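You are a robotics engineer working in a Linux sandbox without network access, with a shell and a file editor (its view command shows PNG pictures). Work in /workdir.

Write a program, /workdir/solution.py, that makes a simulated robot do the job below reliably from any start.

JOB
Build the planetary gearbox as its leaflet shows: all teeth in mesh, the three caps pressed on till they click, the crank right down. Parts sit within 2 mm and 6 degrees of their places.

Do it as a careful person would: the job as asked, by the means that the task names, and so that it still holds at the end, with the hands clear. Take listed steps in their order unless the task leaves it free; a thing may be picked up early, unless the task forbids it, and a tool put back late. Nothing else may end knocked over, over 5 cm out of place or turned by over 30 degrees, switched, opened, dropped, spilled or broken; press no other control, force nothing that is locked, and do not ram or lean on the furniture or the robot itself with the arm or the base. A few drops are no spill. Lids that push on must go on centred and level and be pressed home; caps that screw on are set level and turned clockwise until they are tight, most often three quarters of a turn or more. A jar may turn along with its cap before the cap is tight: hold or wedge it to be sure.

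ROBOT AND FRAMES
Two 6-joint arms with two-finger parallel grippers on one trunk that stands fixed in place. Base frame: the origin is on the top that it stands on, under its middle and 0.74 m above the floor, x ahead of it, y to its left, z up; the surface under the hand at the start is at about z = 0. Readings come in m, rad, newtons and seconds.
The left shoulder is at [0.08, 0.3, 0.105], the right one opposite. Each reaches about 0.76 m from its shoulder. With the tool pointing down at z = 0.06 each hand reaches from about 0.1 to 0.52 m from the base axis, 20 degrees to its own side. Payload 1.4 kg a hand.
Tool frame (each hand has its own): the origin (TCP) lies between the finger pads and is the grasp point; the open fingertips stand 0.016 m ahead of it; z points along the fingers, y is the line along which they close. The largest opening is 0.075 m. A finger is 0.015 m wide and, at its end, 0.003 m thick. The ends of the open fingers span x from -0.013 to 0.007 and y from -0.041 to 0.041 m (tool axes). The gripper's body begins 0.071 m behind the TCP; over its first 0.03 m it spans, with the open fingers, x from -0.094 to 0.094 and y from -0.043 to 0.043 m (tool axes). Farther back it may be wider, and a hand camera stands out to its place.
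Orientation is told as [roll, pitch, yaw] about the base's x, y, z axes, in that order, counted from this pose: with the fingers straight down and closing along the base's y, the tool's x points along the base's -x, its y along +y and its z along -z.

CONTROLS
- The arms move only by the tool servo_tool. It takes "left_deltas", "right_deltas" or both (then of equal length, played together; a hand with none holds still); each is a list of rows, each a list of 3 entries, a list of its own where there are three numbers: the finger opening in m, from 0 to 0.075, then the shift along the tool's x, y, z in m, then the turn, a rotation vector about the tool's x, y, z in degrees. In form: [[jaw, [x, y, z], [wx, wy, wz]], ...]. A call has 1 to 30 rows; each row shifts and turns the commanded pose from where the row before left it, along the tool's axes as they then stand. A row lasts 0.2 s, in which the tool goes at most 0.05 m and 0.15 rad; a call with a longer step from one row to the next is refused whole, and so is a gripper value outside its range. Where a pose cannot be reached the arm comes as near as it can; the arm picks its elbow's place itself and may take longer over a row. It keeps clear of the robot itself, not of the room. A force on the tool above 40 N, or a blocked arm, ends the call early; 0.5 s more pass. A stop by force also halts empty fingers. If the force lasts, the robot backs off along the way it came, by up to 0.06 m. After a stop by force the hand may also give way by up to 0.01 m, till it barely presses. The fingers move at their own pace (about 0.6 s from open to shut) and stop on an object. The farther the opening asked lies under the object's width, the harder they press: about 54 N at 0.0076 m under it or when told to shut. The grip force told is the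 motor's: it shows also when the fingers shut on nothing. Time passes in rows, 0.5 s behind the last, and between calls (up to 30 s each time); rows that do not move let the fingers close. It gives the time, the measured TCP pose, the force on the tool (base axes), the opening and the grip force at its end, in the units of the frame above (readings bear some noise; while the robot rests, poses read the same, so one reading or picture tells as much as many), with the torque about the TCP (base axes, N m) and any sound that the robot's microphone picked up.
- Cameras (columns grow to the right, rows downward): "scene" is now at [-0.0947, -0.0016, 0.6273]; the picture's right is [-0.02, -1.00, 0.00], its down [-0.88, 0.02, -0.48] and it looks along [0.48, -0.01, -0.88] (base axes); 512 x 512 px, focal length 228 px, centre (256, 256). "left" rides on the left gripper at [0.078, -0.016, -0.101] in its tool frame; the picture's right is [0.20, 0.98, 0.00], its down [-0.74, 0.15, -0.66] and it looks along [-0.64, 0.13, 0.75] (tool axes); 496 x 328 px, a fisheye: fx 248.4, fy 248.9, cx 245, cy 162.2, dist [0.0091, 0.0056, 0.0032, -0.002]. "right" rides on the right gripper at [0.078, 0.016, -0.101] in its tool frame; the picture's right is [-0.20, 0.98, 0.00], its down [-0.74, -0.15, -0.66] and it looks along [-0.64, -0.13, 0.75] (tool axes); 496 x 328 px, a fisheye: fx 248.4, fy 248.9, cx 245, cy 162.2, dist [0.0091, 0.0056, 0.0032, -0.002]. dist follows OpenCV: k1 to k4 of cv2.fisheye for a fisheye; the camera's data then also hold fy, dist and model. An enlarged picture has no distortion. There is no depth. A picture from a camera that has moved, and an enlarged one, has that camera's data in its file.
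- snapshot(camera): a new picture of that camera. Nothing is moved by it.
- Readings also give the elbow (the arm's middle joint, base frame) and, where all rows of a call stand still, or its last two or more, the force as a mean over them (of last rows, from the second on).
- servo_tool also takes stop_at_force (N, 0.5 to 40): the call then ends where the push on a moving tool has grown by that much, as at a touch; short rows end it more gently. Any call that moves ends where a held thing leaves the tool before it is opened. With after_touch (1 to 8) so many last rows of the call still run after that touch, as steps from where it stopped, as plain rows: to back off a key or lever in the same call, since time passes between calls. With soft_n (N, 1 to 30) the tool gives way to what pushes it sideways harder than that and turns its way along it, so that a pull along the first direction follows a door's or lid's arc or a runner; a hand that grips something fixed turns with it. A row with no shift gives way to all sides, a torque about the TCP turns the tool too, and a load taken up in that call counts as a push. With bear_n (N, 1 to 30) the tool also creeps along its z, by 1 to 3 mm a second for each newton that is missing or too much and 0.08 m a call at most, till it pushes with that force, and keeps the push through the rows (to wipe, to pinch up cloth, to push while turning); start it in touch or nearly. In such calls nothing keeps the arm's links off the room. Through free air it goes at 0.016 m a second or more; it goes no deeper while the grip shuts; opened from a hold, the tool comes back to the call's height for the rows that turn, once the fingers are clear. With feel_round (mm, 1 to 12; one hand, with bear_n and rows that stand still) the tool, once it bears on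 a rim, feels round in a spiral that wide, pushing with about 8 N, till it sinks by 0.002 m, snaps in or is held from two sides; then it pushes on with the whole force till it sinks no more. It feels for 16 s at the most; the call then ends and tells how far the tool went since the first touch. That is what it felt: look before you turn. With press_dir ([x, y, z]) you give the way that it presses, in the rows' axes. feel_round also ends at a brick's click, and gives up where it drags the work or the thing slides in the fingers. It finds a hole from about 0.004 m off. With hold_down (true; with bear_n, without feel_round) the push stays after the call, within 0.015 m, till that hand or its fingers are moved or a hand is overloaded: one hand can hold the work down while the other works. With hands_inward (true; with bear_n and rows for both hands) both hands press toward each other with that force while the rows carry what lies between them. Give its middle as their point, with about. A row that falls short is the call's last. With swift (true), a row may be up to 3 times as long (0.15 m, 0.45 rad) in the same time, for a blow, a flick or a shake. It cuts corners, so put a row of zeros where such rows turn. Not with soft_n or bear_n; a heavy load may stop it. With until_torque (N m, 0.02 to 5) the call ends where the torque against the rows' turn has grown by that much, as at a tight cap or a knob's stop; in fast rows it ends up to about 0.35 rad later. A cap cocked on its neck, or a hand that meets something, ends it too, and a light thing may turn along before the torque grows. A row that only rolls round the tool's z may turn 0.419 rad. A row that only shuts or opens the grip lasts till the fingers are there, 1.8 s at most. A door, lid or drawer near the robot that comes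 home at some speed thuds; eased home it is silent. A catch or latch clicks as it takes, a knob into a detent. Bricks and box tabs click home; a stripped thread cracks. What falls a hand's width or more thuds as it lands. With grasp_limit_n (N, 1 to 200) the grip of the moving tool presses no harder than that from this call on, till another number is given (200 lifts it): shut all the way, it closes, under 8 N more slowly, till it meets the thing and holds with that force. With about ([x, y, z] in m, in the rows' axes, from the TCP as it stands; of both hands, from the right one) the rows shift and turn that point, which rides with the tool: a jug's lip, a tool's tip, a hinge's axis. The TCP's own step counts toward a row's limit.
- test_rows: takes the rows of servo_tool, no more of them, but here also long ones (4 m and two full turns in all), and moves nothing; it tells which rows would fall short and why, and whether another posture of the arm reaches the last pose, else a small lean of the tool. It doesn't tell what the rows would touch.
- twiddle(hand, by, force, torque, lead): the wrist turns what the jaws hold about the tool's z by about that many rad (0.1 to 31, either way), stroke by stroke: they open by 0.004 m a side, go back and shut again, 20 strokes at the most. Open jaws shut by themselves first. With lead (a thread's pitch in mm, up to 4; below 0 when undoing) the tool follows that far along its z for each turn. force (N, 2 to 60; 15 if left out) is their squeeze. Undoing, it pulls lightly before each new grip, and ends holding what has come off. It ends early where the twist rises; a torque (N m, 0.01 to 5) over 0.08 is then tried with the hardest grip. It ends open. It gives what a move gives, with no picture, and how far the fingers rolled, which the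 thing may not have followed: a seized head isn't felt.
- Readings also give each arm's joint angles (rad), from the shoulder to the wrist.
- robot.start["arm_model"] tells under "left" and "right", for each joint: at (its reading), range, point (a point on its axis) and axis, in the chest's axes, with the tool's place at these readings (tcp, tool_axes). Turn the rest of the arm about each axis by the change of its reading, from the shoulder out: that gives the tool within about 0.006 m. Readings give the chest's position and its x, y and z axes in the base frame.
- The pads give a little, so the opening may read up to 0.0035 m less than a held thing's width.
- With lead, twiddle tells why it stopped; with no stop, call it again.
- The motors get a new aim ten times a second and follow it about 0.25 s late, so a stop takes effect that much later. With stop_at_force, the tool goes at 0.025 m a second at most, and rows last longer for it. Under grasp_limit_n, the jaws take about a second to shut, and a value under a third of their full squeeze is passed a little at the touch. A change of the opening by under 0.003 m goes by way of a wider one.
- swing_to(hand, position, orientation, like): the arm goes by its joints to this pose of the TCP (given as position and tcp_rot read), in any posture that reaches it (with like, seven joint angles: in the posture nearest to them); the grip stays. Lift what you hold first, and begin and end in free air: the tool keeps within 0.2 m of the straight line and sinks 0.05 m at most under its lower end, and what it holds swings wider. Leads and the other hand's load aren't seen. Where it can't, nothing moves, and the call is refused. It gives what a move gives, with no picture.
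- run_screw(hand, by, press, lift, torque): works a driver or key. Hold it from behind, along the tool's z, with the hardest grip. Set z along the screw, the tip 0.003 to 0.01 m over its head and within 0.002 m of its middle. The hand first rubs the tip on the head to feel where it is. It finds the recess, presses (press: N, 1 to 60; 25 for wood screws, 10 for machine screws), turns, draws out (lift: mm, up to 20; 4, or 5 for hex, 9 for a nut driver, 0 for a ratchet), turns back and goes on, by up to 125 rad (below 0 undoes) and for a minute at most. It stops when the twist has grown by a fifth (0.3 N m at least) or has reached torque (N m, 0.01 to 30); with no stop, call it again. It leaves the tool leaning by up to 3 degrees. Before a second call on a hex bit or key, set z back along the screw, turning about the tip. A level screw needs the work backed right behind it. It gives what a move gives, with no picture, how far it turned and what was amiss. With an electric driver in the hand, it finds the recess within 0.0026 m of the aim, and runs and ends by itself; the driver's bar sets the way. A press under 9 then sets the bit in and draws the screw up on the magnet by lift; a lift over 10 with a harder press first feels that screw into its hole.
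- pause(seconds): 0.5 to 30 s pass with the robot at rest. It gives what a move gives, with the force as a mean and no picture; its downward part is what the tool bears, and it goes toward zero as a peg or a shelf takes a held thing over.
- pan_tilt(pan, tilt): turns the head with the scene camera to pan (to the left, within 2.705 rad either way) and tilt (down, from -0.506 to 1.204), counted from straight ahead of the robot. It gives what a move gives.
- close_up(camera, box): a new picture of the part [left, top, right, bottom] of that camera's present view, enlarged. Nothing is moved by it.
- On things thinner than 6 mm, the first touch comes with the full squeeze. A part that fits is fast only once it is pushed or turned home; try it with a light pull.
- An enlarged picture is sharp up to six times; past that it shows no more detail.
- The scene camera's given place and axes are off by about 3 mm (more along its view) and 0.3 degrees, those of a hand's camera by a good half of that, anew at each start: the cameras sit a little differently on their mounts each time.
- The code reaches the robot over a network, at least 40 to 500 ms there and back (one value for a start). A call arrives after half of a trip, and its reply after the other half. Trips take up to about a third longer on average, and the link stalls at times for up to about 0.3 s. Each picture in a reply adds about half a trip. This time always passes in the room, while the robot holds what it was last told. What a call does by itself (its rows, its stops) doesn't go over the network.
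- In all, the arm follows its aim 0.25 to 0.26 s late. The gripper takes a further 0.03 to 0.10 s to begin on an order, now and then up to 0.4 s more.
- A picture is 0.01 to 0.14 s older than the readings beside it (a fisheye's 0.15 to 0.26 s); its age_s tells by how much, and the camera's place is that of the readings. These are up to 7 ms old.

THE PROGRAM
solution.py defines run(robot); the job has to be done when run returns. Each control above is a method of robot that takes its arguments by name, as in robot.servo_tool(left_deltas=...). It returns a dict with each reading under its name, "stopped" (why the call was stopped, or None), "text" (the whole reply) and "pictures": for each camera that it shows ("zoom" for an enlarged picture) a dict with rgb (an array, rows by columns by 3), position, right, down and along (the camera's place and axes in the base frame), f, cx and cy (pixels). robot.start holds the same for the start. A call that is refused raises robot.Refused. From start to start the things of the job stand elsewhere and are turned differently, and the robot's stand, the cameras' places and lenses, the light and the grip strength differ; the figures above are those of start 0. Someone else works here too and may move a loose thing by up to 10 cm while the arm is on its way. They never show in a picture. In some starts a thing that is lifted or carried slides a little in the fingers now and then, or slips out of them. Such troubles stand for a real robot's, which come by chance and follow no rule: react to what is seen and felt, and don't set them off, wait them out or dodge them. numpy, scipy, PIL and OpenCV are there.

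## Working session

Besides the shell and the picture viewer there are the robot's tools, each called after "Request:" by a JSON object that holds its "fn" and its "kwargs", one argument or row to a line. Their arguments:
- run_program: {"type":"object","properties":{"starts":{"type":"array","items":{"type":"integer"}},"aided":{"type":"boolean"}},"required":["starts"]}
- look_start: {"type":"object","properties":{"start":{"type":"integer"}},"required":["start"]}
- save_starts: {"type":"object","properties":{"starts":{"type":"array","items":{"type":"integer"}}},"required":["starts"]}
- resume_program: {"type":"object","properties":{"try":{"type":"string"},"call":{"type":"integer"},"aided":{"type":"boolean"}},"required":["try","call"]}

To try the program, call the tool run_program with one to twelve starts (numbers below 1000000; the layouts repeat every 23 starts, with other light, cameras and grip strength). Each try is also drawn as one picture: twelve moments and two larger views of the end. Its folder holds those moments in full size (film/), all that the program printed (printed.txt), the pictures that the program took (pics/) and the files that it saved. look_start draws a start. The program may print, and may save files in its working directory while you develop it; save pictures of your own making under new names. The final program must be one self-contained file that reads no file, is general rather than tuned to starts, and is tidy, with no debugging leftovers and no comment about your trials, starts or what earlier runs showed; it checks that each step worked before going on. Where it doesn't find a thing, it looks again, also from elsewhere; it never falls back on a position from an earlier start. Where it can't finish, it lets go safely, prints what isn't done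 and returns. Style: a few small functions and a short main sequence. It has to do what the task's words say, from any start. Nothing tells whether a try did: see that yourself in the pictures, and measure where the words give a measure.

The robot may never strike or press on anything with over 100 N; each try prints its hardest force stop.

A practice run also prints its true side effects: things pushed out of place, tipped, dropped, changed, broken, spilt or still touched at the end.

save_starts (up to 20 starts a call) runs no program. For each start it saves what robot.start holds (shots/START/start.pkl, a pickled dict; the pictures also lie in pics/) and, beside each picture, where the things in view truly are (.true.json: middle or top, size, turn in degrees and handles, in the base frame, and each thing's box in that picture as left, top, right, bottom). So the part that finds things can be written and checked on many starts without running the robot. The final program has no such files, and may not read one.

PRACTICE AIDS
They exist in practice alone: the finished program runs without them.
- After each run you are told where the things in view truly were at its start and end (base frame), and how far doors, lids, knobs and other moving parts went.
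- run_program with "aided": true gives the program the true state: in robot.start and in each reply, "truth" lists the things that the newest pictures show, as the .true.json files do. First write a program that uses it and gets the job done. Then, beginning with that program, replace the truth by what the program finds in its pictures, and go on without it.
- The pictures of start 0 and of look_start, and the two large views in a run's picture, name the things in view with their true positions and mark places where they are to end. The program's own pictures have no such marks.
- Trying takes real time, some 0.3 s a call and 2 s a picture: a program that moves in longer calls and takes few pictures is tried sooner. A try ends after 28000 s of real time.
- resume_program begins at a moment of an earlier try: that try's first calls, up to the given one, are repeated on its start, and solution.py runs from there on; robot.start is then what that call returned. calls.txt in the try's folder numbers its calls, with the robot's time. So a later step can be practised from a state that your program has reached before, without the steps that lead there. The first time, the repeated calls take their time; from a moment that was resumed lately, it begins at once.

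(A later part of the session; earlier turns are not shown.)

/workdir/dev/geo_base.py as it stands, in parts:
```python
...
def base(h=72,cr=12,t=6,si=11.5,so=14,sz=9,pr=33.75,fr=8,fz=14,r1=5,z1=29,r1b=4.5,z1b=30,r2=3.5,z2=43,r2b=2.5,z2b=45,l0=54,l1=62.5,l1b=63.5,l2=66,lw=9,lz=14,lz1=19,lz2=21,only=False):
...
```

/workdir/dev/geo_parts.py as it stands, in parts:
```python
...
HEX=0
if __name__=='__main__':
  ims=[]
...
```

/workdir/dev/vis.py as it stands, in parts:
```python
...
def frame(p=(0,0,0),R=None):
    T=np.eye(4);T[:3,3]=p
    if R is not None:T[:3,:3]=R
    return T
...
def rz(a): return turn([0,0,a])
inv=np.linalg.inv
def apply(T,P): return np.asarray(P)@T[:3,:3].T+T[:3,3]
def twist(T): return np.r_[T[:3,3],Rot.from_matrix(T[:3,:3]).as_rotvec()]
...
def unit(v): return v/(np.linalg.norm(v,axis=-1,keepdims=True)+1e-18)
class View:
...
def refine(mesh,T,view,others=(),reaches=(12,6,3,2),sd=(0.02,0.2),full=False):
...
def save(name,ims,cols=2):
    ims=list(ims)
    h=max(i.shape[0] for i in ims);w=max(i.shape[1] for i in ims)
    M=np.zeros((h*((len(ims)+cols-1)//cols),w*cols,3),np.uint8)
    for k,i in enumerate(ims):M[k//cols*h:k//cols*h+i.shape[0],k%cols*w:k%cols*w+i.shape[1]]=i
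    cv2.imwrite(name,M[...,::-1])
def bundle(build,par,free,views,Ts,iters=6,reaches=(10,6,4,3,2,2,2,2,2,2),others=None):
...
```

View /workdir/tmp/a.png

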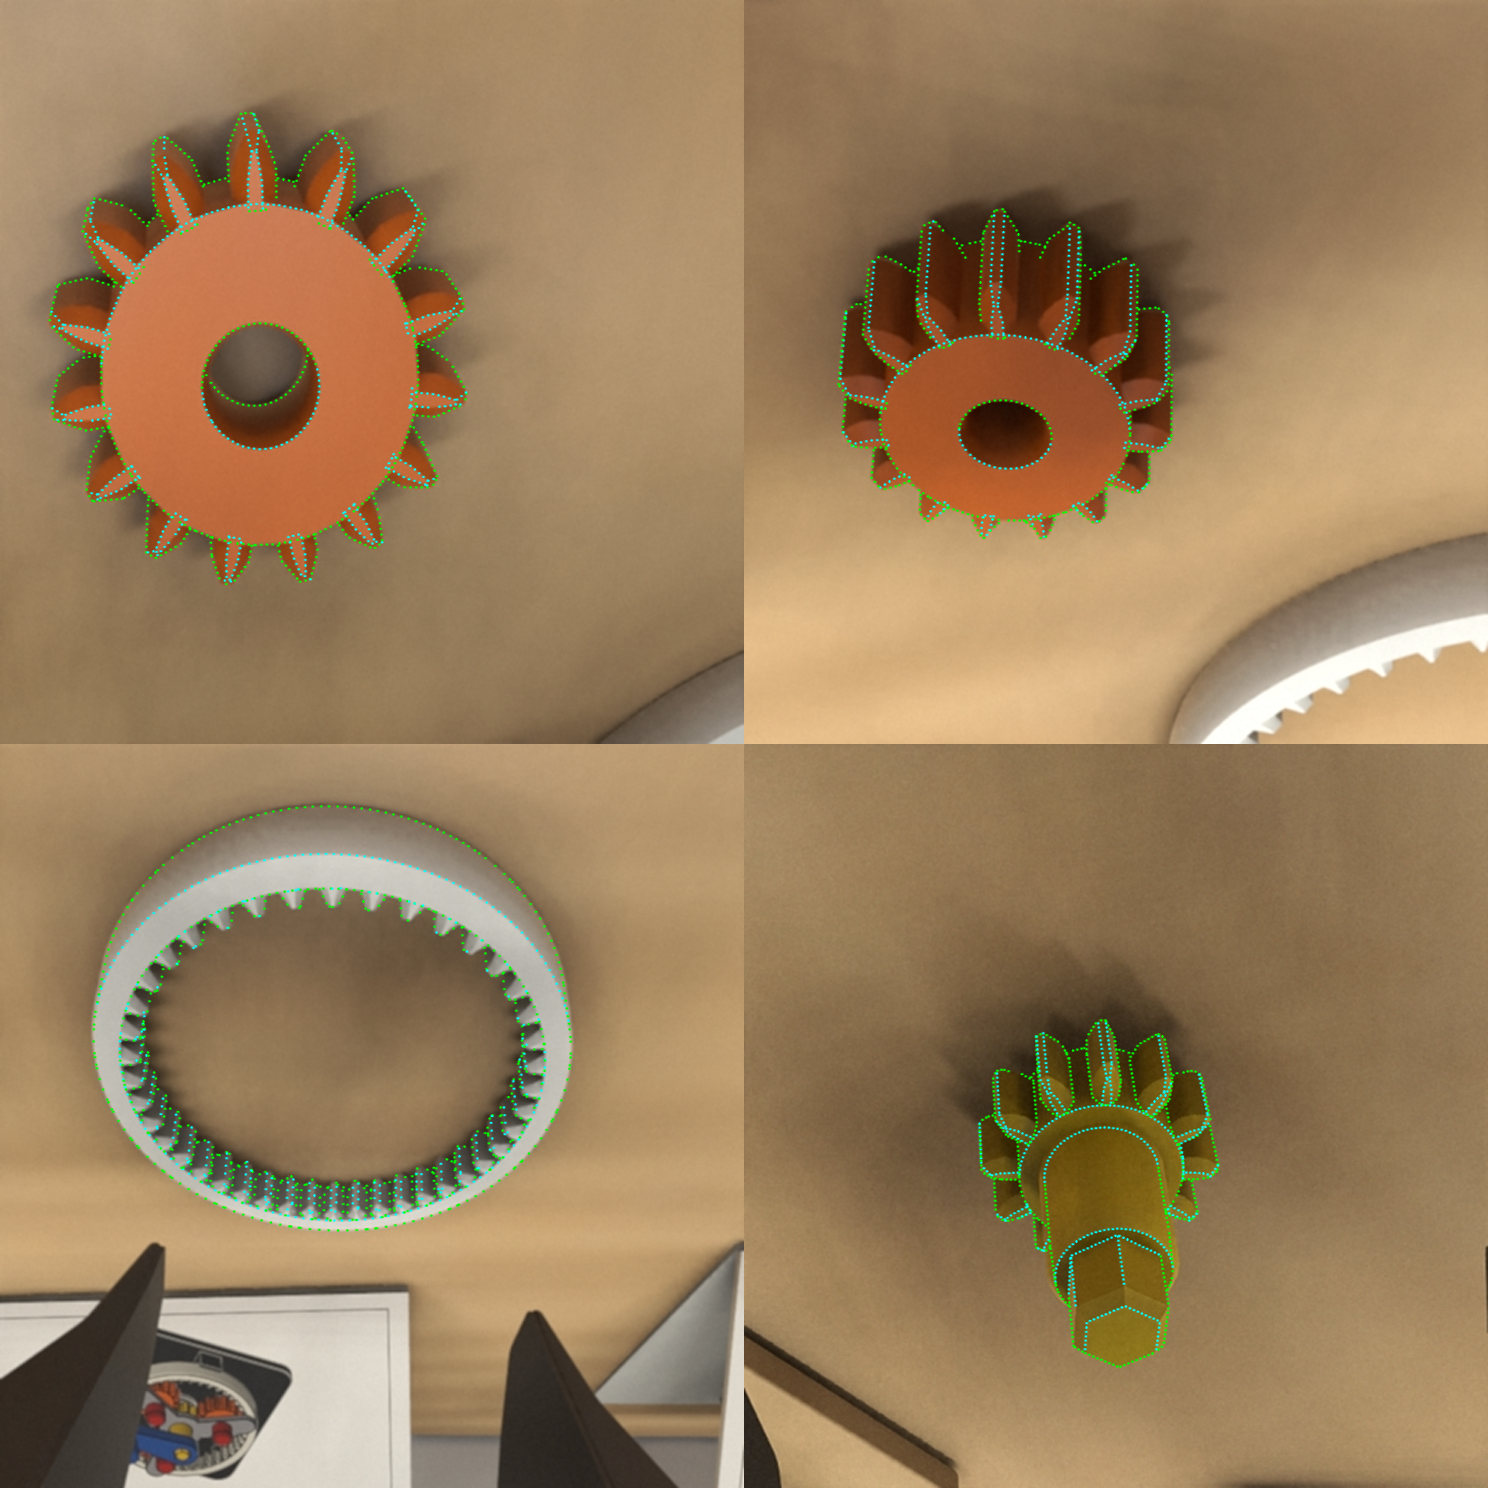

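View /workdir/tmp/b.png

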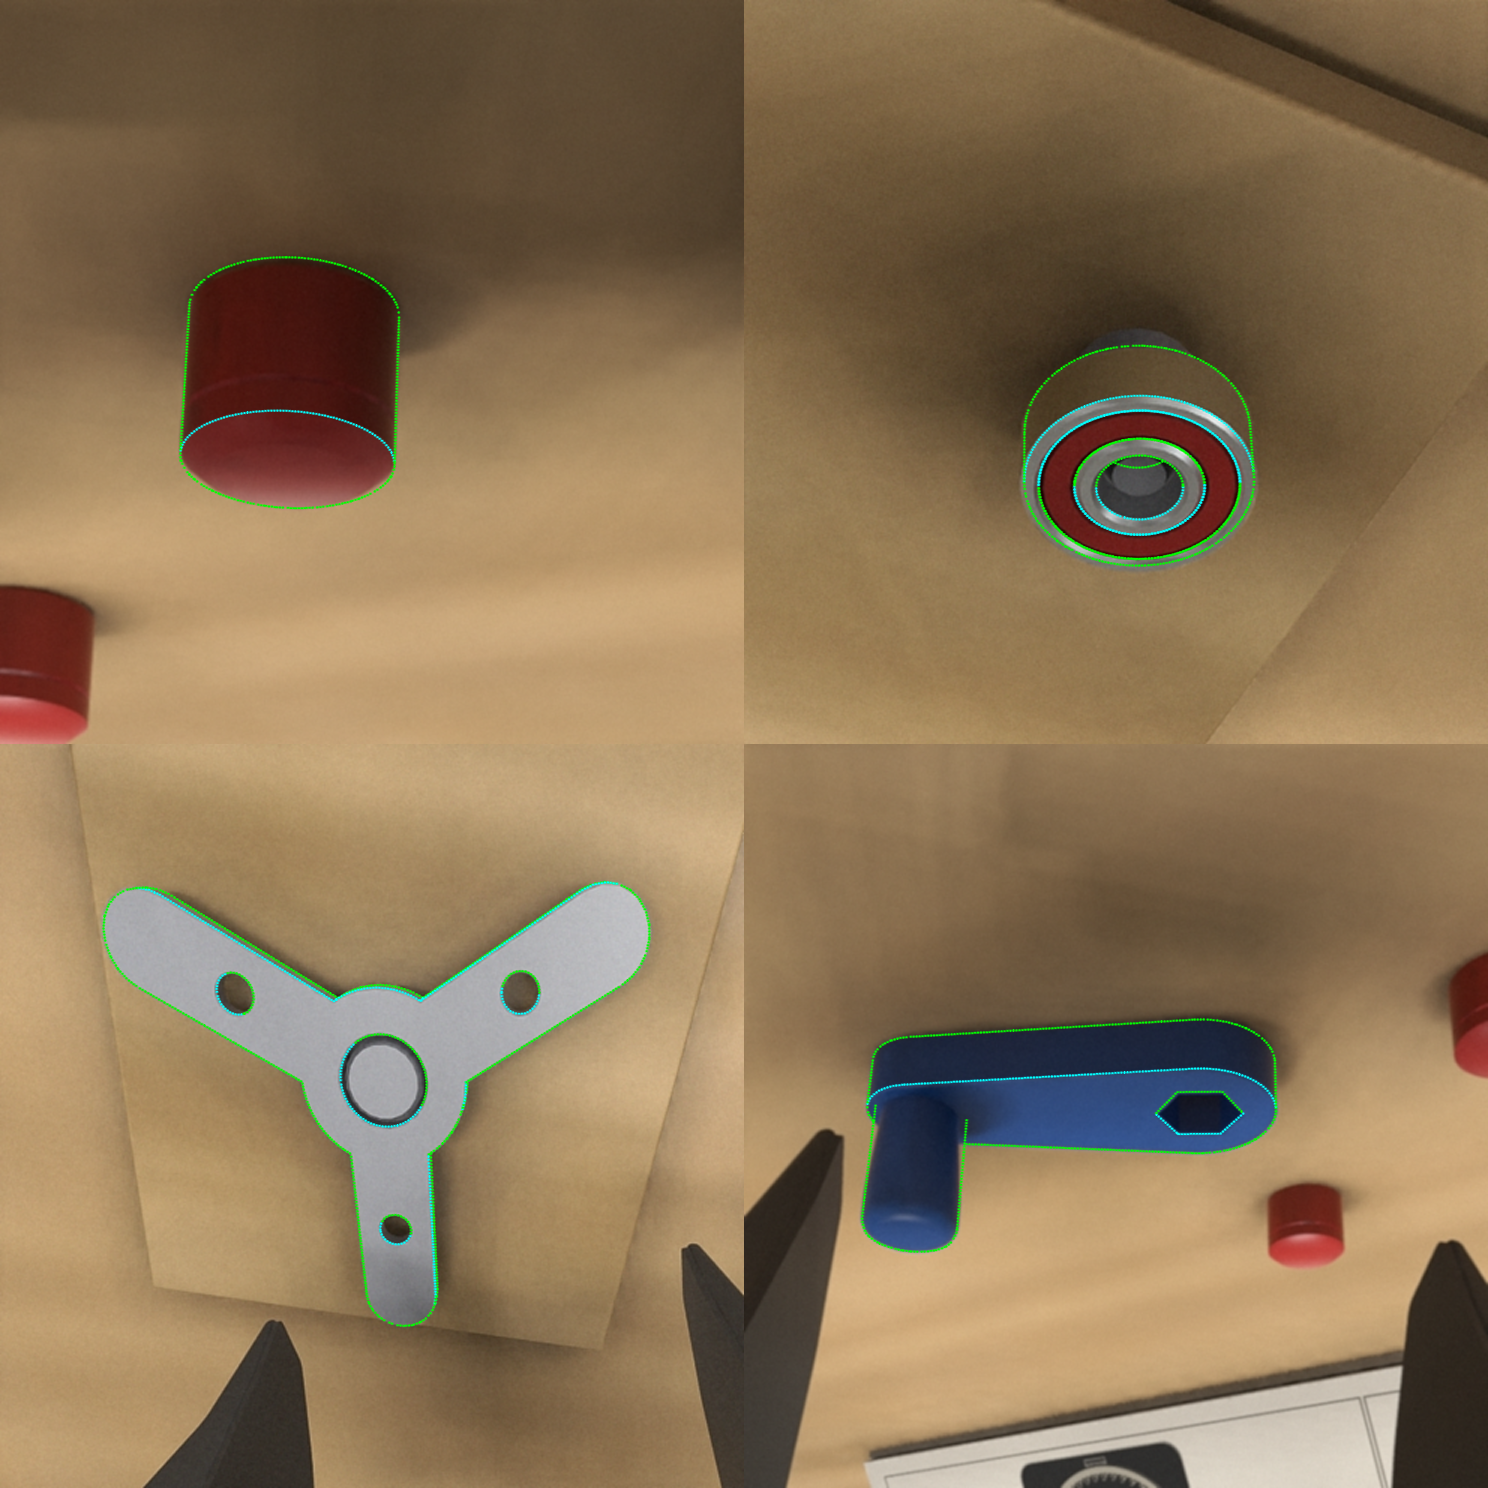

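```bash
cd /workdir
cat > solution.py <<'EOF'
import numpy as np, time, pickle, os, cv2
from scipy.spatial.transform import Rotation as Rot
R0=np.diag([-1.,1,-1])
def pose(r,h):
    return np.array(r[h+'_position']), Rot.from_euler('xyz',r[h+'_tcp_rot']).as_matrix()@R0
def run(robot):
    cmd={h:list(pose(robot.start,h)) for h in('left','right')}
    log=[];last={}
    def path(h,pts,jaw=0.075,still=1):
        rows=[]
        for p1,R1 in pts:
            p,R=cmd[h];p1=np.array(p1)
            w=Rot.from_matrix(R.T@R1).as_rotvec()
            n=int(max(1,np.ceil(np.linalg.norm(p1-p)/0.03),np.ceil(np.linalg.norm(w)/0.12)))
            for i in range(n):
                Ri=R@Rot.from_rotvec(w*i/n).as_matrix()
                rows.append([jaw,(Ri.T@(p1-p)/n).tolist(),np.degrees(w/n).tolist()])
            cmd[h]=[p1,R1]
        rows+=[[jaw,[0,0,0],[0,0,0]]]*still
        r=robot.servo_tool(**{h+'_deltas':rows})
        last.update(r)
        if r['stopped']:print(r['stopped'])
    def shot(tag,cam='right'):
        r=robot.close_up(camera=cam,box=[140,0,380,200])
        log.append((tag,cam,[x.copy() for x in cmd[cam]],r['pictures']['zoom'],{k:v for k,v in last.items() if k not in('truth','pictures','text')}))
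    def ori(yaw,pitch=0,roll=0): return Rot.from_euler('xyz',[roll,pitch,yaw],degrees=True).as_matrix()@R0
    t=[t for t in robot.start['truth'] if t['name']=='gearbox base'][0]
    B=np.array(t['centre']);yaw=np.degrees(np.arctan2(B[1]+0.3,B[0]-0.06))
    P=np.array([*B[:2],0.09]);R=ori(yaw)
    path('right',[(P,R)]);shot('first')
    last.update(robot.pause(seconds=2));shot('pause')
    last.update(robot.pause(seconds=5));shot('pause')
    path('right',[(P,R)]);shot('zero')
    path('right',[(P,R)]);shot('zero')
    for ax in range(3):
        for s in (1,1,1,1,1,-1,-1,-1,-1,-1,-1,-1,1,1):
            P=P+R[:,ax]*0.0015*s
            path('right',[(P,R)]);shot('step%d'%ax)
    rng=np.random.default_rng(0)
    for k in range(10):
        Q=P+rng.normal(size=3)*0.003
        pts=[]
        for i,a in enumerate(np.linspace(1,0,13)):
            d=np.array([np.cos(i*2.1),np.cos(i*np.pi),np.sin(i*2.1)])
            pts.append((Q+R@d*0.004*a,R@Rot.from_rotvec(d[[1,0,1]]*0.012*a).as_matrix()))
        path('right',pts);shot('dither')
    for dy in(-60,-30,0,30,60,30,0,-30):
        path('right',[(P,ori(yaw+dy))]);shot('yaw')
    for pr in((10,0),(20,0),(-10,0),(-20,0),(0,0),(0,10),(0,20),(0,0),(0,-10),(0,-20),(0,0)):
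        path('right',[(P,ori(yaw,*pr))]);shot('tilt')
    pickle.dump((t,robot.start['arm_model'],log),open('log.pkl','wb'))
EOF
```

```text
(no output)
```

Request:
{"fn": "run_program", "kwargs": {
  "starts": [5,2],
  "aided": true
}}

```text
start 5: the program ran to its end; ended at 131 s after 152 calls; force stops 0; side effects: none; picture: runs/005_start5/film.png
truly, at the start (base frame, m): gearbox base middle [0.189, 0.026, 0.023], turned -51.0 degrees; red-sealed bearing middle [0.241, -0.147, 0.022], turned -91.0 degrees; ring gear middle [0.373, 0.242, 0.007], turned -75.0 degrees; planet gear middle [0.18, 0.174, 0.007], turned -80.0 degrees; planet gear middle [0.255, 0.192, 0.007], turned -80.0 degrees; planet gear middle [0.201, 0.284, 0.007], turned 105.0 degrees; sun gear middle [0.133, -0.161, 0.027], turned -15.0 degrees; three-armed carrier middle [0.373, -0.181, 0.022], turned -83.0 degrees; crank middle [0.345, 0.069, 0.017], turned -119.0 degrees; post cap middle [0.358, 0.139, 0.007], turned -144.0 degrees; post cap middle [0.41, 0.086, 0.007], turned 108.0 degrees; post cap middle [0.382, -0.061, 0.007], turned -110.0 degrees; thumb nut middle [0.33, 0.425, 0.015], turned -90.0 degrees; gearbox parts board middle [0.318, -0.182, 0.012], turned -91.0 degrees; thumb nut middle [0.33, 0.485, 0.015], turned -90.0 degrees; reject tray middle [0.22, 0.435, 0.013], turned -90.0 degrees
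truly, at the end (base frame, m): gearbox base middle [0.111, 0.078, 0.023], turned -49.0 degrees; red-sealed bearing middle [0.241, -0.147, 0.022], turned -91.0 degrees; ring gear middle [0.373, 0.242, 0.007], turned -75.0 degrees; planet gear middle [0.18, 0.174, 0.007], turned -80.0 degrees; planet gear middle [0.255, 0.192, 0.007], turned -80.0 degrees; planet gear middle [0.201, 0.284, 0.007], turned 105.0 degrees; sun gear middle [0.133, -0.161, 0.027], turned -15.0 degrees; three-armed carrier middle [0.373, -0.181, 0.022], turned -83.0 degrees; crank middle [0.345, 0.069, 0.017], turned -119.0 degrees; post cap middle [0.358, 0.139, 0.007], turned -144.0 degrees; post cap middle [0.41, 0.086, 0.007], turned 108.0 degrees; post cap middle [0.382, -0.061, 0.007], turned -110.0 degrees; thumb nut middle [0.33, 0.425, 0.015], turned -90.0 degrees; thumb nut middle [0.33, 0.485, 0.015], turned -90.0 degrees; reject tray middle [0.22, 0.435, 0.013], turned -90.0 degrees; gearbox parts board middle [0.318, -0.182, 0.012], turned -91.0 degrees

start 2: the program ran to its end; ended at 125 s after 152 calls; force stops 0; side effects: none; picture: runs/005_start2/film.png
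truly, at the start (base frame, m): gearbox base middle [0.26, -0.273, 0.023], turned -59.0 degrees; red-sealed bearing middle [0.227, -0.426, 0.022], turned -90.0 degrees; ring gear middle [0.384, -0.021, 0.007], turned -67.0 degrees; planet gear middle [0.185, -0.133, 0.007], turned -76.0 degrees; planet gear middle [0.238, -0.028, 0.007], turned -71.0 degrees; planet gear middle [0.127, -0.003, 0.007], turned 4.0 degrees; sun gear middle [0.282, -0.568, 0.027], turned 57.0 degrees; three-armed carrier middle [0.36, -0.458, 0.022], turned -82.0 degrees; crank middle [0.397, -0.303, 0.017], turned 95.0 degrees; post cap middle [0.443, -0.197, 0.007], turned 124.0 degrees; post cap middle [0.405, -0.211, 0.007], turned 63.0 degrees; post cap middle [0.357, -0.141, 0.007], turned 148.0 degrees; slatted cowl middle [0.36, 0.285, 0.01], turned -90.0 degrees; cooling fan middle [0.345, 0.385, 0.005], turned -90.0 degrees; printhead leaflet middle [0.559, 0.31, 0.133], turned -90.0 degrees; thumb nut middle [0.33, 0.185, 0.015], turned -90.0 degrees
truly, at the end (base frame, m): gearbox base middle [0.26, -0.273, 0.023], turned -59.0 degrees; red-sealed bearing middle [0.227, -0.426, 0.022], turned -90.0 degrees; ring gear middle [0.384, -0.021, 0.007], turned -67.0 degrees; planet gear middle [0.185, -0.133, 0.007], turned -76.0 degrees; planet gear middle [0.238, -0.028, 0.007], turned -71.0 degrees; planet gear middle [0.127, -0.003, 0.007], turned 4.0 degrees; sun gear middle [0.282, -0.568, 0.027], turned 57.0 degrees; three-armed carrier middle [0.36, -0.458, 0.022], turned -82.0 degrees; crank middle [0.397, -0.303, 0.017], turned 95.0 degrees; post cap middle [0.443, -0.197, 0.007], turned 124.0 degrees; post cap middle [0.405, -0.211, 0.007], turned 63.0 degrees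; post cap middle [0.357, -0.141, 0.007], turned 148.0 degrees; slatted cowl middle [0.36, 0.285, 0.01], turned -90.0 degrees; cooling fan middle [0.345, 0.385, 0.005], turned -90.0 degrees; printhead leaflet middle [0.559, 0.31, 0.133], turned -90.0 degrees; thumb nut middle [0.33, 0.185, 0.015], turned -90.0 degrees
```

```bash
cd /workdir; cat > dev/armchar.py <<'EOF'
import sys;sys.path.insert(0,'dev')
from vis import *
from geo_base import base
import pickle
np.set_printoptions(precision=2,suppress=True,linewidth=200,floatmode='fixed',sign=' ')
par=dict(cr=14.1,t=6.4,si=11.45,so=14.45,sz=9.3,pr=33.75,fr=8,fz=13.9,r1=5,z1=27.9,r1b=4.33,z1b=28.9,r2=3.4,z2=41.5,r2b=2.43,z2b=42.9,l0=55.9,l1=62.4,l1b=63.95,l2=67,lw=9,lz=13.9,lz1=17.7,lz2=20)
m=base(**par);m0=base(**par,only=True)
t,am,L=pickle.load(open(sys.argv[1],'rb'))
W=frame([*t['centre'][:2],0.0021])@rz(np.radians(t['yaw']))
R0=np.diag([-1.,1,-1]);E=np.eye(4);mount=None
for tag,cam,cmd,pic,r in L:
    v=View(pic);rd=frame(r['right_position'],Rot.from_euler('xyz',r['right_tcp_rot']).as_matrix()@R0)
    if mount is None:mount=inv(rd)@v.pose
    rd2=v.pose@inv(mount)
    T=inv(E@v.pose)@W
    T,s=refine(m0,T,v,reaches=(30,20,10,5));T,s=refine(m,T,v,reaches=(3,2))
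    true=W@inv(T)@inv(mount);E=true@inv(rd2)
    f=lambda X:twist(X)*[1e3,1e3,1e3,57.3,57.3,57.3]
    print(tag[:6].ljust(6),'rd-cmd',f(inv(frame(*cmd))@rd2),'true-rd',f(inv(rd2)@true),'%.2f'%s)
EOF
python3 dev/armchar.py runs/005_start5/log.pkl | tr -s ' '
```

```text
first rd-cmd [ 2.02 0.49 0.40 -0.28 -0.40 0.51] true-rd [ 19.25 9.75 3.43 6.01 -13.27 2.11] 0.29
pause rd-cmd [ 1.86 0.44 0.38 -0.28 -0.42 0.50] true-rd [ 22.58 7.07 10.48 7.78 -15.85 2.75] 0.26
pause rd-cmd [ 1.61 0.55 0.33 -0.28 -0.45 0.48] true-rd [ 23.88 8.75 11.49 9.03 -16.17 4.04] 0.27
zero rd-cmd [ 1.60 0.56 0.32 -0.28 -0.46 0.47] true-rd [ 20.46 11.69 12.15 11.71 -14.55 7.54] 0.27
zero rd-cmd [ 1.58 0.56 0.21 -0.28 -0.46 0.47] true-rd [ 18.87 9.36 16.86 13.31 -14.19 12.04] 0.28
step0 rd-cmd [-0.03 0.70 0.17 -0.28 -0.49 0.46] true-rd [ 19.28 9.66 18.05 12.90 -14.04 14.93] 0.26
step0 rd-cmd [-1.13 0.49 0.09 -0.27 -0.41 0.46] true-rd [ 17.43 11.46 20.92 13.86 -14.69 15.99] 0.27
step0 rd-cmd [-2.30 0.63 0.35 -0.27 -0.36 0.44] true-rd [ 17.54 11.42 19.91 13.95 -13.46 17.15] 0.27
step0 rd-cmd [-1.83 0.45 1.99 -0.27 0.10 0.49] true-rd [ 11.84 14.11 25.52 16.40 -13.84 20.00] 0.27
step0 rd-cmd [-1.44 0.51 3.14 -0.27 0.43 0.46] true-rd [ 7.62 10.58 29.14 16.19 -12.60 22.59] 0.26
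step0 rd-cmd [ 0.10 0.77 3.19 -0.27 0.47 0.42] true-rd [ 5.07 12.23 30.26 17.93 -12.70 22.14] 0.25
step0 rd-cmd [ 1.63 0.77 3.22 -0.27 0.49 0.42] true-rd [ 1.62 14.58 30.23 20.13 -12.58 20.90] 0.27
step0 rd-cmd [ 1.21 0.81 1.54 -0.26 0.07 0.41] true-rd [ 1.94 13.95 26.86 18.96 -11.73 18.63] 0.27
step0 rd-cmd [ 1.55 0.70 0.77 -0.27 -0.13 0.42] true-rd [ -0.60 13.58 24.98 18.42 -11.07 15.42] 0.26
step0 rd-cmd [ 1.58 0.45 -0.25 -0.25 -0.36 0.41] true-rd [ -0.49 10.99 20.91 14.95 -10.30 12.25] 0.28
step0 rd-cmd [ 1.22 0.49 -0.31 -0.25 -0.40 0.42] true-rd [ 0.01 5.58 16.36 11.93 -8.72 10.68] 0.27
step0 rd-cmd [ 1.93 0.56 -0.64 -0.25 -0.35 0.39] true-rd [ 0.64 4.01 15.86 10.94 -8.64 10.89] 0.27
step0 rd-cmd [ 0.18 0.49 -0.84 -0.25 -0.43 0.39] true-rd [-1.86 -4.78 11.62 5.98 -6.19 7.72] 0.29
step0 rd-cmd [-1.43 0.38 -0.90 -0.25 -0.47 0.40] true-rd [ -5.02 -15.75 9.83 0.12 -4.14 4.22] 0.31
step1 rd-cmd [-1.46 -0.51 -0.91 -0.26 -0.48 0.36] true-rd [ -6.45 -16.73 7.50 0.71 -2.27 4.40] 0.29
step1 rd-cmd [-1.39 -1.16 -1.05 -0.27 -0.43 0.22] true-rd [ -6.30 -16.51 8.32 0.88 -2.58 4.48] 0.29
step1 rd-cmd [-1.48 -0.59 -0.89 -0.26 -0.46 -0.06] true-rd [ -5.53 -16.37 9.63 0.45 -3.61 4.02] 0.30
step1 rd-cmd [-1.39 -0.85 -0.75 -0.25 -0.43 -0.22] true-rd [ -6.11 -14.50 9.49 1.31 -3.51 3.88] 0.31
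step1 rd-cmd [-1.26 -0.75 -0.77 -0.26 -0.37 -0.28] true-rd [ -6.45 -12.97 9.38 2.38 -3.38 4.23] 0.31
step1 rd-cmd [-1.18 0.59 -0.76 -0.26 -0.37 -0.26] true-rd [ -7.09 -12.71 9.65 2.03 -3.54 3.63] 0.34
step1 rd-cmd [-1.05 1.36 -0.65 -0.24 -0.36 -0.18] true-rd [ -6.77 -11.54 9.87 2.19 -3.85 3.74] 0.31
step1 rd-cmd [-0.91 2.05 -0.51 -0.25 -0.33 -0.05] true-rd [ -8.39 -13.90 7.95 1.13 -2.27 3.23] 0.29
step1 rd-cmd [-0.90 2.89 -0.43 -0.25 -0.34 0.02] true-rd [ -7.57 -13.29 8.33 1.27 -2.71 3.48] 0.33
step1 rd-cmd [-0.67 2.57 -0.65 -0.25 -0.29 0.16] true-rd [ -8.28 -13.91 7.78 0.96 -2.14 3.21] 0.32
step1 rd-cmd [-0.98 3.09 -0.58 -0.25 -0.31 0.16] true-rd [ -6.55 -12.62 8.49 1.63 -2.95 3.89] 0.32
step1 rd-cmd [-0.48 3.13 -0.40 -0.24 -0.25 0.16] true-rd [ -6.45 -14.29 8.25 0.83 -2.89 4.18] 0.30
step1 rd-cmd [-0.45 1.74 -0.41 -0.24 -0.25 0.15] true-rd [ -7.35 -14.58 6.65 1.25 -1.72 4.31] 0.30
step1 rd-cmd [-0.63 0.72 -0.50 -0.24 -0.25 0.08] true-rd [ -7.62 -15.86 6.82 0.88 -1.49 4.20] 0.31
step2 rd-cmd [-0.87 1.05 -1.79 -0.24 -0.31 0.03] true-rd [ -5.68 -14.45 8.15 1.31 -2.76 4.78] 0.29
step2 rd-cmd [-0.97 0.80 -3.21 -0.24 -0.33 0.07] true-rd [ -5.99 -15.26 8.66 0.46 -3.00 3.99] 0.29
step2 rd-cmd [ 0.04 0.89 -2.44 -0.26 -0.14 0.09] true-rd [ -7.37 -10.90 6.19 3.50 -1.71 4.72] 0.31
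step2 rd-cmd [ 0.01 0.79 -2.29 -0.23 -0.16 0.11] true-rd [-7.73 -9.57 6.44 4.08 -2.01 4.46] 0.30
step2 rd-cmd [ 0.38 0.99 -1.79 -0.24 -0.09 0.06] true-rd [-8.92 -7.82 6.18 5.35 -1.96 3.70] 0.33
step2 rd-cmd [ 0.49 1.10 -0.33 -0.24 -0.05 0.05] true-rd [ -9.83 -11.48 4.05 4.01 -0.07 4.36] 0.27
step2 rd-cmd [ 0.78 1.04 1.06 -0.24 0.01 0.04] true-rd [-10.06 -10.80 4.81 4.02 -0.74 3.98] 0.30
step2 rd-cmd [ 0.91 1.00 2.35 -0.22 0.09 0.04] true-rd [-10.11 -9.09 5.07 4.71 -0.92 4.07] 0.29
step2 rd-cmd [ 1.63 0.67 2.79 -0.23 0.19 0.07] true-rd [-9.28 -8.98 5.38 4.65 -1.41 4.54] 0.30
step2 rd-cmd [ 1.67 0.44 2.97 -0.24 0.25 0.12] true-rd [-9.58 -9.59 4.60 4.40 -0.69 4.53] 0.31
step2 rd-cmd [ 1.02 0.62 1.64 -0.22 0.15 0.09] true-rd [ -8.09 -12.65 5.48 3.08 -0.81 5.29] 0.29
step2 rd-cmd [-0.02 0.72 1.33 -0.25 -0.08 0.08] true-rd [ -6.51 -14.52 8.25 0.94 -2.74 3.97] 0.29
step2 rd-cmd [ 0.00 0.46 -0.07 -0.24 -0.08 0.10] true-rd [ -7.87 -17.05 7.02 -0.05 -1.56 3.50] 0.32
step2 rd-cmd [-0.35 0.91 -1.31 -0.24 -0.18 0.05] true-rd [ -5.54 -12.82 8.64 1.75 -3.30 4.23] 0.31
dither rd-cmd [ 1.54 -0.10 1.26 -0.17 0.30 -0.10] true-rd [ -6.57 -10.53 7.62 3.16 -2.73 4.43] 0.29
dither rd-cmd [ 0.53 0.54 1.18 -0.10 0.29 0.05] true-rd [ -8.56 -12.62 6.59 2.21 -1.64 3.72] 0.30
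dither rd-cmd [-0.81 0.65 -2.32 -0.10 -0.37 -0.14] true-rd [ -4.66 -22.64 8.63 -2.21 -1.94 4.61] 0.28
dither rd-cmd [-0.50 0.70 2.60 0.09 0.47 -0.18] true-rd [-11.41 -10.71 3.41 4.63 0.91 3.99] 0.29
dither rd-cmd [-0.14 0.03 1.85 0.03 0.53 -0.05] true-rd [ -9.04 -10.35 7.57 4.37 -1.93 4.13] 0.30
dither rd-cmd [-0.11 0.48 0.27 0.02 0.41 0.02] true-rd [ -9.46 -14.95 4.77 2.09 -0.07 4.18] 0.29
dither rd-cmd [-0.36 0.87 -2.18 -0.06 -0.21 -0.07] true-rd [ -4.91 -19.69 9.09 -1.45 -3.22 3.80] 0.30
dither rd-cmd [-0.09 0.97 1.05 -0.01 0.68 -0.01] true-rd [ -6.72 -14.42 6.19 1.67 -1.72 4.51] 0.31
dither rd-cmd [ 1.09 0.20 -0.03 0.08 0.55 0.05] true-rd [ -6.84 -14.44 7.30 1.46 -2.64 4.16] 0.31
dither rd-cmd [-0.76 0.85 2.30 0.11 0.81 0.24] true-rd [-10.48 -10.70 5.33 3.88 -0.64 3.68] 0.32
yaw rd-cmd [ 2.66 1.36 1.09 0.62 0.37 -0.64] true-rd [ -0.48 -9.10 14.44 -4.79 -11.87 7.56] 0.27
yaw rd-cmd [ 0.36 0.18 -3.19 0.08 -0.02 0.94] true-rd [ 3.45 -10.64 25.09 -2.85 -14.17 9.19] 0.23
yaw rd-cmd [ 0.09 0.64 -3.69 0.10 -0.02 0.85] true-rd [-0.23 -0.14 14.80 7.92 -7.61 8.78] 0.27
yaw rd-cmd [-0.93 -0.44 1.02 -0.21 0.65 1.05] true-rd [ 3.97 -2.82 11.70 10.24 -2.86 5.21] 0.30
yaw rd-cmd [-0.48 -1.09 0.60 -0.83 0.66 0.95] true-rd [ 6.42 -21.09 3.63 -3.77 3.60 4.77] 0.27
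yaw rd-cmd [-0.59 3.46 -3.18 -0.01 0.03 -0.48] true-rd [ -2.44 -16.96 3.19 1.31 2.86 3.97] 0.35
yaw rd-cmd [ 0.29 2.52 -3.60 -0.00 -0.05 -0.42] true-rd [ -9.18 -21.21 4.80 -0.64 1.57 4.65] 0.30
yaw rd-cmd [-0.76 2.29 -0.01 0.19 0.42 -0.41] true-rd [-39.58 -12.65 10.03 -0.66 11.36 3.70] 0.26
tilt rd-cmd [ 1.06 -0.08 -1.67 -0.16 -0.35 0.89] true-rd [-18.56 -18.97 -3.27 1.26 4.18 3.24] 0.30
tilt rd-cmd [ 1.30 -0.05 -1.43 -0.25 -10.32 0.89] true-rd [-18.06 -16.42 -4.19 2.50 4.31 3.81] 0.30
tilt rd-cmd [ 0.24 0.19 1.59 0.14 -9.69 0.69] true-rd [-17.30 -18.87 11.62 2.09 4.73 1.65] 0.28
tilt rd-cmd [-0.55 0.49 1.28 0.26 -9.49 0.78] true-rd [-13.89 -19.59 14.30 2.41 5.64 2.38] 0.27
tilt rd-cmd [ 2.64 0.59 -1.70 -0.03 -10.26 0.47] true-rd [-12.51 -18.05 3.81 2.37 3.30 2.51] 0.32
tilt rd-cmd [ 0.90 1.78 -0.57 0.62 -10.15 -1.32] true-rd [ -8.67 -28.35 0.58 -2.56 1.86 4.12] 0.28
tilt rd-cmd [ 0.40 1.94 0.39 0.70 -9.93 -3.05] true-rd [-18.37 -29.42 -8.47 -2.26 5.64 4.39] 0.31
tilt rd-cmd [-0.71 0.31 2.12 -0.11 -9.53 -0.12] true-rd [-16.47 -31.87 5.25 -3.89 6.55 1.34] 0.31
tilt rd-cmd [ -0.60 0.47 -0.55 -0.28 -10.13 1.84] true-rd [-12.20 -29.14 5.15 -2.59 6.34 -0.01] 0.29
tilt rd-cmd [ 1.55 -0.07 -1.19 -0.35 -9.64 3.58] true-rd [ -6.78 -21.26 6.49 1.48 3.18 -2.57] 0.30
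tilt rd-cmd [-0.14 1.78 3.05 0.41 -9.49 0.60] true-rd [ -9.74 -29.27 4.07 -0.77 4.23 1.72] 0.32
```

```bash
cd /workdir; sed -i "s/^W=frame/if 'start5' in sys.argv[1]:t=dict(centre=[0.111,0.078],yaw=-49)\nW=frame/" dev/armchar.py; python3 dev/armchar.py runs/005_start5/log.pkl | tr -s ' ' | sed 's/rd-cmd.*true-rd//' | awk 'NR%4==1 || NR>57'; python3 dev/armchar.py runs/005_start2/log.pkl | tr -s ' ' | sed 's/rd-cmd//;s/true-rd//' | awk 'NR%3==1 || (NR>47&&NR<66)'; cat runs/005_start5/printed.txt
```

```text
first  [ 4.20 -4.52 5.39 -2.29 1.49 0.47] 0.88
zero  [ 4.16 -4.40 5.42 -2.28 1.49 0.46] 0.87
step0  [ 4.46 -4.19 5.65 -2.29 1.58 0.41] 0.85
step0  [ 4.30 -4.44 5.42 -2.30 1.49 0.46] 0.87
step0  [ 4.18 -4.22 5.27 -2.30 1.42 0.45] 0.88
step1  [ 4.38 -4.56 5.55 -2.27 1.54 0.46] 0.87
step1  [ 4.68 -4.62 4.91 -2.30 1.83 0.40] 0.87
step1  [ 4.26 -2.30 5.56 -2.28 1.54 0.16] 0.86
step1  [ 4.29 -3.18 5.42 -2.29 1.51 0.27] 0.88
step2  [ 4.62 -3.25 5.25 -2.28 1.62 0.22] 0.86
step2  [ 4.46 -3.45 5.57 -2.29 1.51 0.29] 0.87
step2  [ 4.43 -3.27 5.46 -2.29 1.54 0.27] 0.87
dither  [ 4.36 -3.24 5.41 -2.19 1.57 0.26] 0.86
dither  [ 4.36 -3.49 5.62 -2.23 1.50 0.30] 0.84
dither  [ 4.54 -3.80 5.16 -2.24 1.80 0.35] 0.87
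yaw  [-0.16 -6.55 4.23 -0.13 2.70 0.17] 0.89
yaw  [ 1.38 -6.56 4.90 -1.38 2.17 0.62] 0.91
yaw  [ 4.80 -4.41 5.55 -2.26 1.52 0.50] 0.89
yaw  [ 6.25 -0.75 6.70 -2.93 0.58 0.55] 0.75
yaw  [ 5.71 3.41 7.72 -2.92 -0.66 0.58] 0.83
yaw  [ 5.17 0.84 6.44 -2.85 0.38 0.17] 0.75
yaw  [ 4.51 -2.39 5.65 -2.28 1.56 0.06] 0.86
yaw  [ 2.78 -4.88 5.02 -1.27 2.25 0.21] 0.90
tilt  [ 2.28 -4.49 5.58 -2.38 1.41 0.88] 0.82
tilt  [ 2.29 -4.66 5.56 -2.39 1.37 0.63] 0.83
tilt  [ 1.05 -7.96 10.92 -4.19 3.33 -0.10] 0.55
tilt  [ 0.61 -9.65 15.94 -5.24 4.05 -0.26] 0.53
tilt  [ 6.49 -4.32 4.81 -2.11 1.69 0.27] 0.93
tilt  [ 5.91 -3.13 3.09 -2.24 1.44 0.34] 0.90
tilt  [ 5.03 -3.15 0.37 -2.20 1.11 0.80] 0.90
tilt  [ 6.66 -4.43 4.89 -2.21 1.76 0.22] 0.92
tilt  [ 7.13 -3.66 6.59 -2.18 2.05 -0.16] 0.89
tilt  [ 9.85 -2.07 10.42 -2.35 0.64 0.23] 0.72
tilt  [ 6.58 -2.76 5.06 -2.10 1.79 -0.05] 0.89
first  [-0.64 -0.49 0.10 -0.11 0.40 0.07]  [ 0.54 0.21 -0.11 -2.13 -0.38 1.27] 0.92
zero  [-0.50 -0.40 0.34 -0.12 0.43 0.02]  [ 1.33 0.64 0.29 -2.14 -0.59 1.17] 0.90
step0  [-1.41 0.16 0.23 -0.12 0.35 -0.10]  [ 1.15 0.68 0.32 -2.13 -0.59 1.16] 0.92
step0  [-2.22 0.00 -0.23 -0.09 0.09 -0.05]  [ 0.94 0.96 0.25 -2.16 -0.64 1.10] 0.93
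step0  [ 2.03 0.51 0.07 -0.10 0.16 -0.08]  [ 1.21 0.49 0.22 -2.16 -0.63 1.12] 0.93
step0  [ 4.25 0.72 1.13 -0.12 0.42 -0.11]  [ 1.19 0.36 0.04 -2.13 -0.62 1.18] 0.92
step0  [ 1.16 0.17 0.69 -0.12 0.39 -0.01]  [ 1.21 0.89 0.40 -2.13 -0.57 1.06] 0.91
step1  [ 1.24 -0.58 1.08 -0.10 0.39 -0.18]  [ 1.15 0.31 -0.00 -2.16 -0.56 1.16] 0.91
step1  [ 0.95 -0.05 0.76 -0.11 0.38 -0.06]  [ 1.48 1.16 -0.05 -2.15 -0.38 1.00] 0.91
step1  [ 1.17 2.55 0.91 -0.10 0.41 0.00]  [ 1.17 1.87 0.13 -2.15 -0.58 0.91] 0.91
step1  [ 1.03 1.76 0.97 -0.09 0.38 0.02]  [ 1.26 1.65 0.11 -2.15 -0.60 0.91] 0.91
step2  [ 0.36 -0.54 -0.53 -0.10 0.24 -0.15]  [ 1.39 0.92 0.21 -2.14 -0.59 1.07] 0.91
step2  [-0.14 -0.16 -1.76 -0.10 -0.01 -0.21]  [ 1.33 0.59 0.18 -2.13 -0.59 1.14] 0.91
step2  [-0.55 0.03 0.19 -0.09 -0.12 -0.17]  [ 1.12 0.41 0.26 -2.14 -0.65 1.12] 0.92
step2  [ 1.08 0.15 3.46 -0.10 0.30 -0.16]  [ 0.90 0.48 0.38 -2.14 -0.70 1.16] 0.92
step2  [ 0.77 -0.01 1.61 -0.09 0.34 -0.15]  [ 1.14 0.67 0.40 -2.15 -0.63 1.15] 0.90
dither  [ 0.08 -0.07 0.29 -0.11 0.16 0.23]  [ 1.13 1.35 -0.28 -2.11 -0.43 0.97] 0.93
dither  [-0.73 0.46 0.31 0.09 -0.06 -0.08]  [ 1.21 0.69 0.40 -2.08 -0.63 1.05] 0.91
dither  [-0.68 0.60 0.26 0.14 -0.09 0.17]  [ 1.21 1.15 0.00 -2.06 -0.55 0.96] 0.91
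dither  [-0.24 1.34 0.66 -0.03 0.37 0.11]  [ 1.05 0.72 0.44 -2.14 -0.59 1.13] 0.92
dither  [ 0.47 1.17 1.56 0.10 0.60 0.01]  [ 1.17 1.17 0.32 -2.17 -0.62 1.07] 0.91
dither  [ 0.47 -0.01 -0.86 0.11 0.29 0.10]  [ 1.20 1.60 -0.16 -2.10 -0.43 0.96] 0.92
dither  [ 0.41 1.66 -0.74 0.14 0.27 -0.03]  [ 0.96 0.47 0.08 -2.09 -0.56 1.11] 0.91
dither  [ 0.66 1.23 -0.90 0.15 0.34 0.00]  [ 1.18 1.36 -0.21 -2.07 -0.42 0.97] 0.92
dither  [ 0.17 1.45 -1.37 0.14 0.35 0.11]  [ 1.11 0.73 0.18 -2.08 -0.57 1.08] 0.91
dither  [-0.58 2.90 -0.67 0.11 0.58 0.27]  [ 1.10 1.46 -0.18 -2.10 -0.41 0.90] 0.93
yaw  [-0.48 3.20 -2.09 0.16 -0.13 -0.32]  [ 1.70 0.64 -1.25 -1.74 1.39 0.78] 0.94
yaw  [ 2.78 -0.29 -0.52 0.41 0.43 0.80]  [ 1.14 0.31 -1.04 -2.26 0.68 1.21] 0.93
yaw  [ 2.49 1.48 0.44 0.15 0.72 0.68]  [ 1.27 -0.26 0.13 -2.20 -0.57 1.54] 0.90
yaw  [-3.10 0.26 -0.72 -0.07 0.47 0.65]  [ 0.69 0.88 1.01 -1.69 -1.36 1.24] 0.93
yaw  [-2.19 -1.84 -2.26 0.08 0.10 1.01]  [ 0.27 1.48 1.54 -0.92 -2.02 1.27] 0.93
yaw  [ 1.87 2.99 -0.33 -0.16 0.67 -0.25]  [ 0.31 2.05 0.58 -1.71 -1.22 0.82] 0.93
yaw  [ 3.04 2.57 -0.53 0.12 0.65 -0.30]  [ 1.25 1.48 -0.14 -2.14 -0.42 0.84] 0.91
yaw  [-0.17 4.43 -1.73 0.24 0.16 -0.40]  [ 1.36 0.94 -1.39 -2.20 0.82 0.78] 0.93
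tilt  [ 0.34 1.33 -1.17 -0.10 -0.28 0.60]  [-0.99 0.55 0.18 -2.73 -0.50 1.12] 0.87
tilt  [ 1.37 0.56 -1.04 -0.06 0.01 0.38]  [ 0.95 1.16 -0.11 -2.07 -0.49 0.96] 0.93
tilt  [ 0.93 0.58 0.28 -0.40 1.08 0.29]  [ 1.14 0.71 0.21 -2.19 -0.60 1.17] 0.92
tilt  [ 0.59 1.44 0.03 0.44 1.00 0.45]  [ 1.12 1.36 -0.49 -2.13 -0.16 1.01] 0.92
```

```bash
cd /workdir; cat > dev/kin.py <<'EOF'
from vis import *
R0=np.diag([-1.,1,-1])
class Chain:
    def __init__(s,m,chest=(0,0,0.105)):
        k=[0,1,3,4,5,6]
        s.at=np.array(m['at'])[k];s.lim=np.array(m['range'])[k];s.pt=np.array(m['point'])[k]+chest;s.ax=unit(np.array(m['axis'])[k])
        s.tool=frame(np.array(m['tcp'])+chest,Rot.from_matrix(np.array(m['tool_axes']).T).as_matrix())
    def fk(s,q):
        T=np.eye(4);ax=[];pt=[]
        for R,a,p in zip(Rot.from_rotvec(s.ax*(q-s.at)[:,None]).as_matrix(),s.ax,s.pt):
            ax.append(T[:3,:3]@a);pt.append(apply(T,p));T=T@frame(p-R@p,R)
        T=T@s.tool
        return T,np.c_[np.cross(ax,T[:3,3]-np.array(pt)),ax].T
    def ik(s,G,q):
        for _ in range(30):
            T,J=s.fk(q);e=np.r_[G[:3,3]-T[:3,3],twist(G@inv(T))[3:]]
            if np.abs(e).max()<1e-7:break
            q=q+np.clip(np.linalg.lstsq(J,e,rcond=None)[0],-.4,.4)
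        return q
def rdpose(r,h): return frame(r[h+'_position'],Rot.from_euler('xyz',r[h+'_tcp_rot']).as_matrix()@R0)
EOF
cat > dev/j.py <<'EOF'
import sys;sys.path.insert(0,'dev')
from kin import *
import pickle
np.set_printoptions(precision=1,suppress=True,linewidth=200)
def plot(series,name,H=170,W=700):
    ims=[]
    for title,ys in series:
        im=np.full((H,W,3),255,np.uint8);lo=min(y.min() for y in ys);hi=max(y.max() for y in ys)+1e-9
        for y,c in zip(ys,((255,0,0),(0,0,255),(0,160,0))):
            p=np.c_[np.linspace(5,W-5,len(y)),H-8-(y-lo)/(hi-lo)*(H-25)]
            cv2.polylines(im,[np.round(p*16).astype(np.int32)],False,c,1,cv2.LINE_AA,4)
        cv2.putText(im,f'{title} {lo:.1f}..{hi:.1f}',(5,12),0,0.45,(0,0,0));im[-1]=0;im[:,-1]=0;ims.append(im)
    save(name,ims)
if __name__=='__main__':
  S=[]
  for f in('runs/005_start5/log.pkl','runs/005_start2/log.pkl'):
    t,am,L=pickle.load(open(f,'rb'));c=Chain(am['right'])
    Q=[];C=[];D=[]
    for tag,cam,cmd,pic,r in L[:65]:
        qr=np.delete(r['right_joint angles'],2);q=c.ik(rdpose(r,'right'),qr);Q.append(q);C.append(c.ik(frame(*cmd),qr));D.append(q-qr)
    print(np.mean(D,0)*1e3,np.std(D,0)*1e3)
    Q=(np.array(Q)-C[0])[:57]*1e3;C=(np.array(C)-C[0])[:57]*1e3
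    S.append([(f'j{j+1}',[C[:,j],Q[:,j]]) for j in range(6)])
  plot([x for p in zip(*S) for x in p],'tmp/a.png')
EOF
python3 dev/j.py
```

```text
[-0.2 -0.1  0.2 -0.3 -0.1  0. ] [0.7 0.8 1.2 0.9 0.3 0.8]
[-0.2 -0.   0.  -0.  -0.2  0.1] [0.8 0.8 0.7 0.8 0.3 0.9]
```

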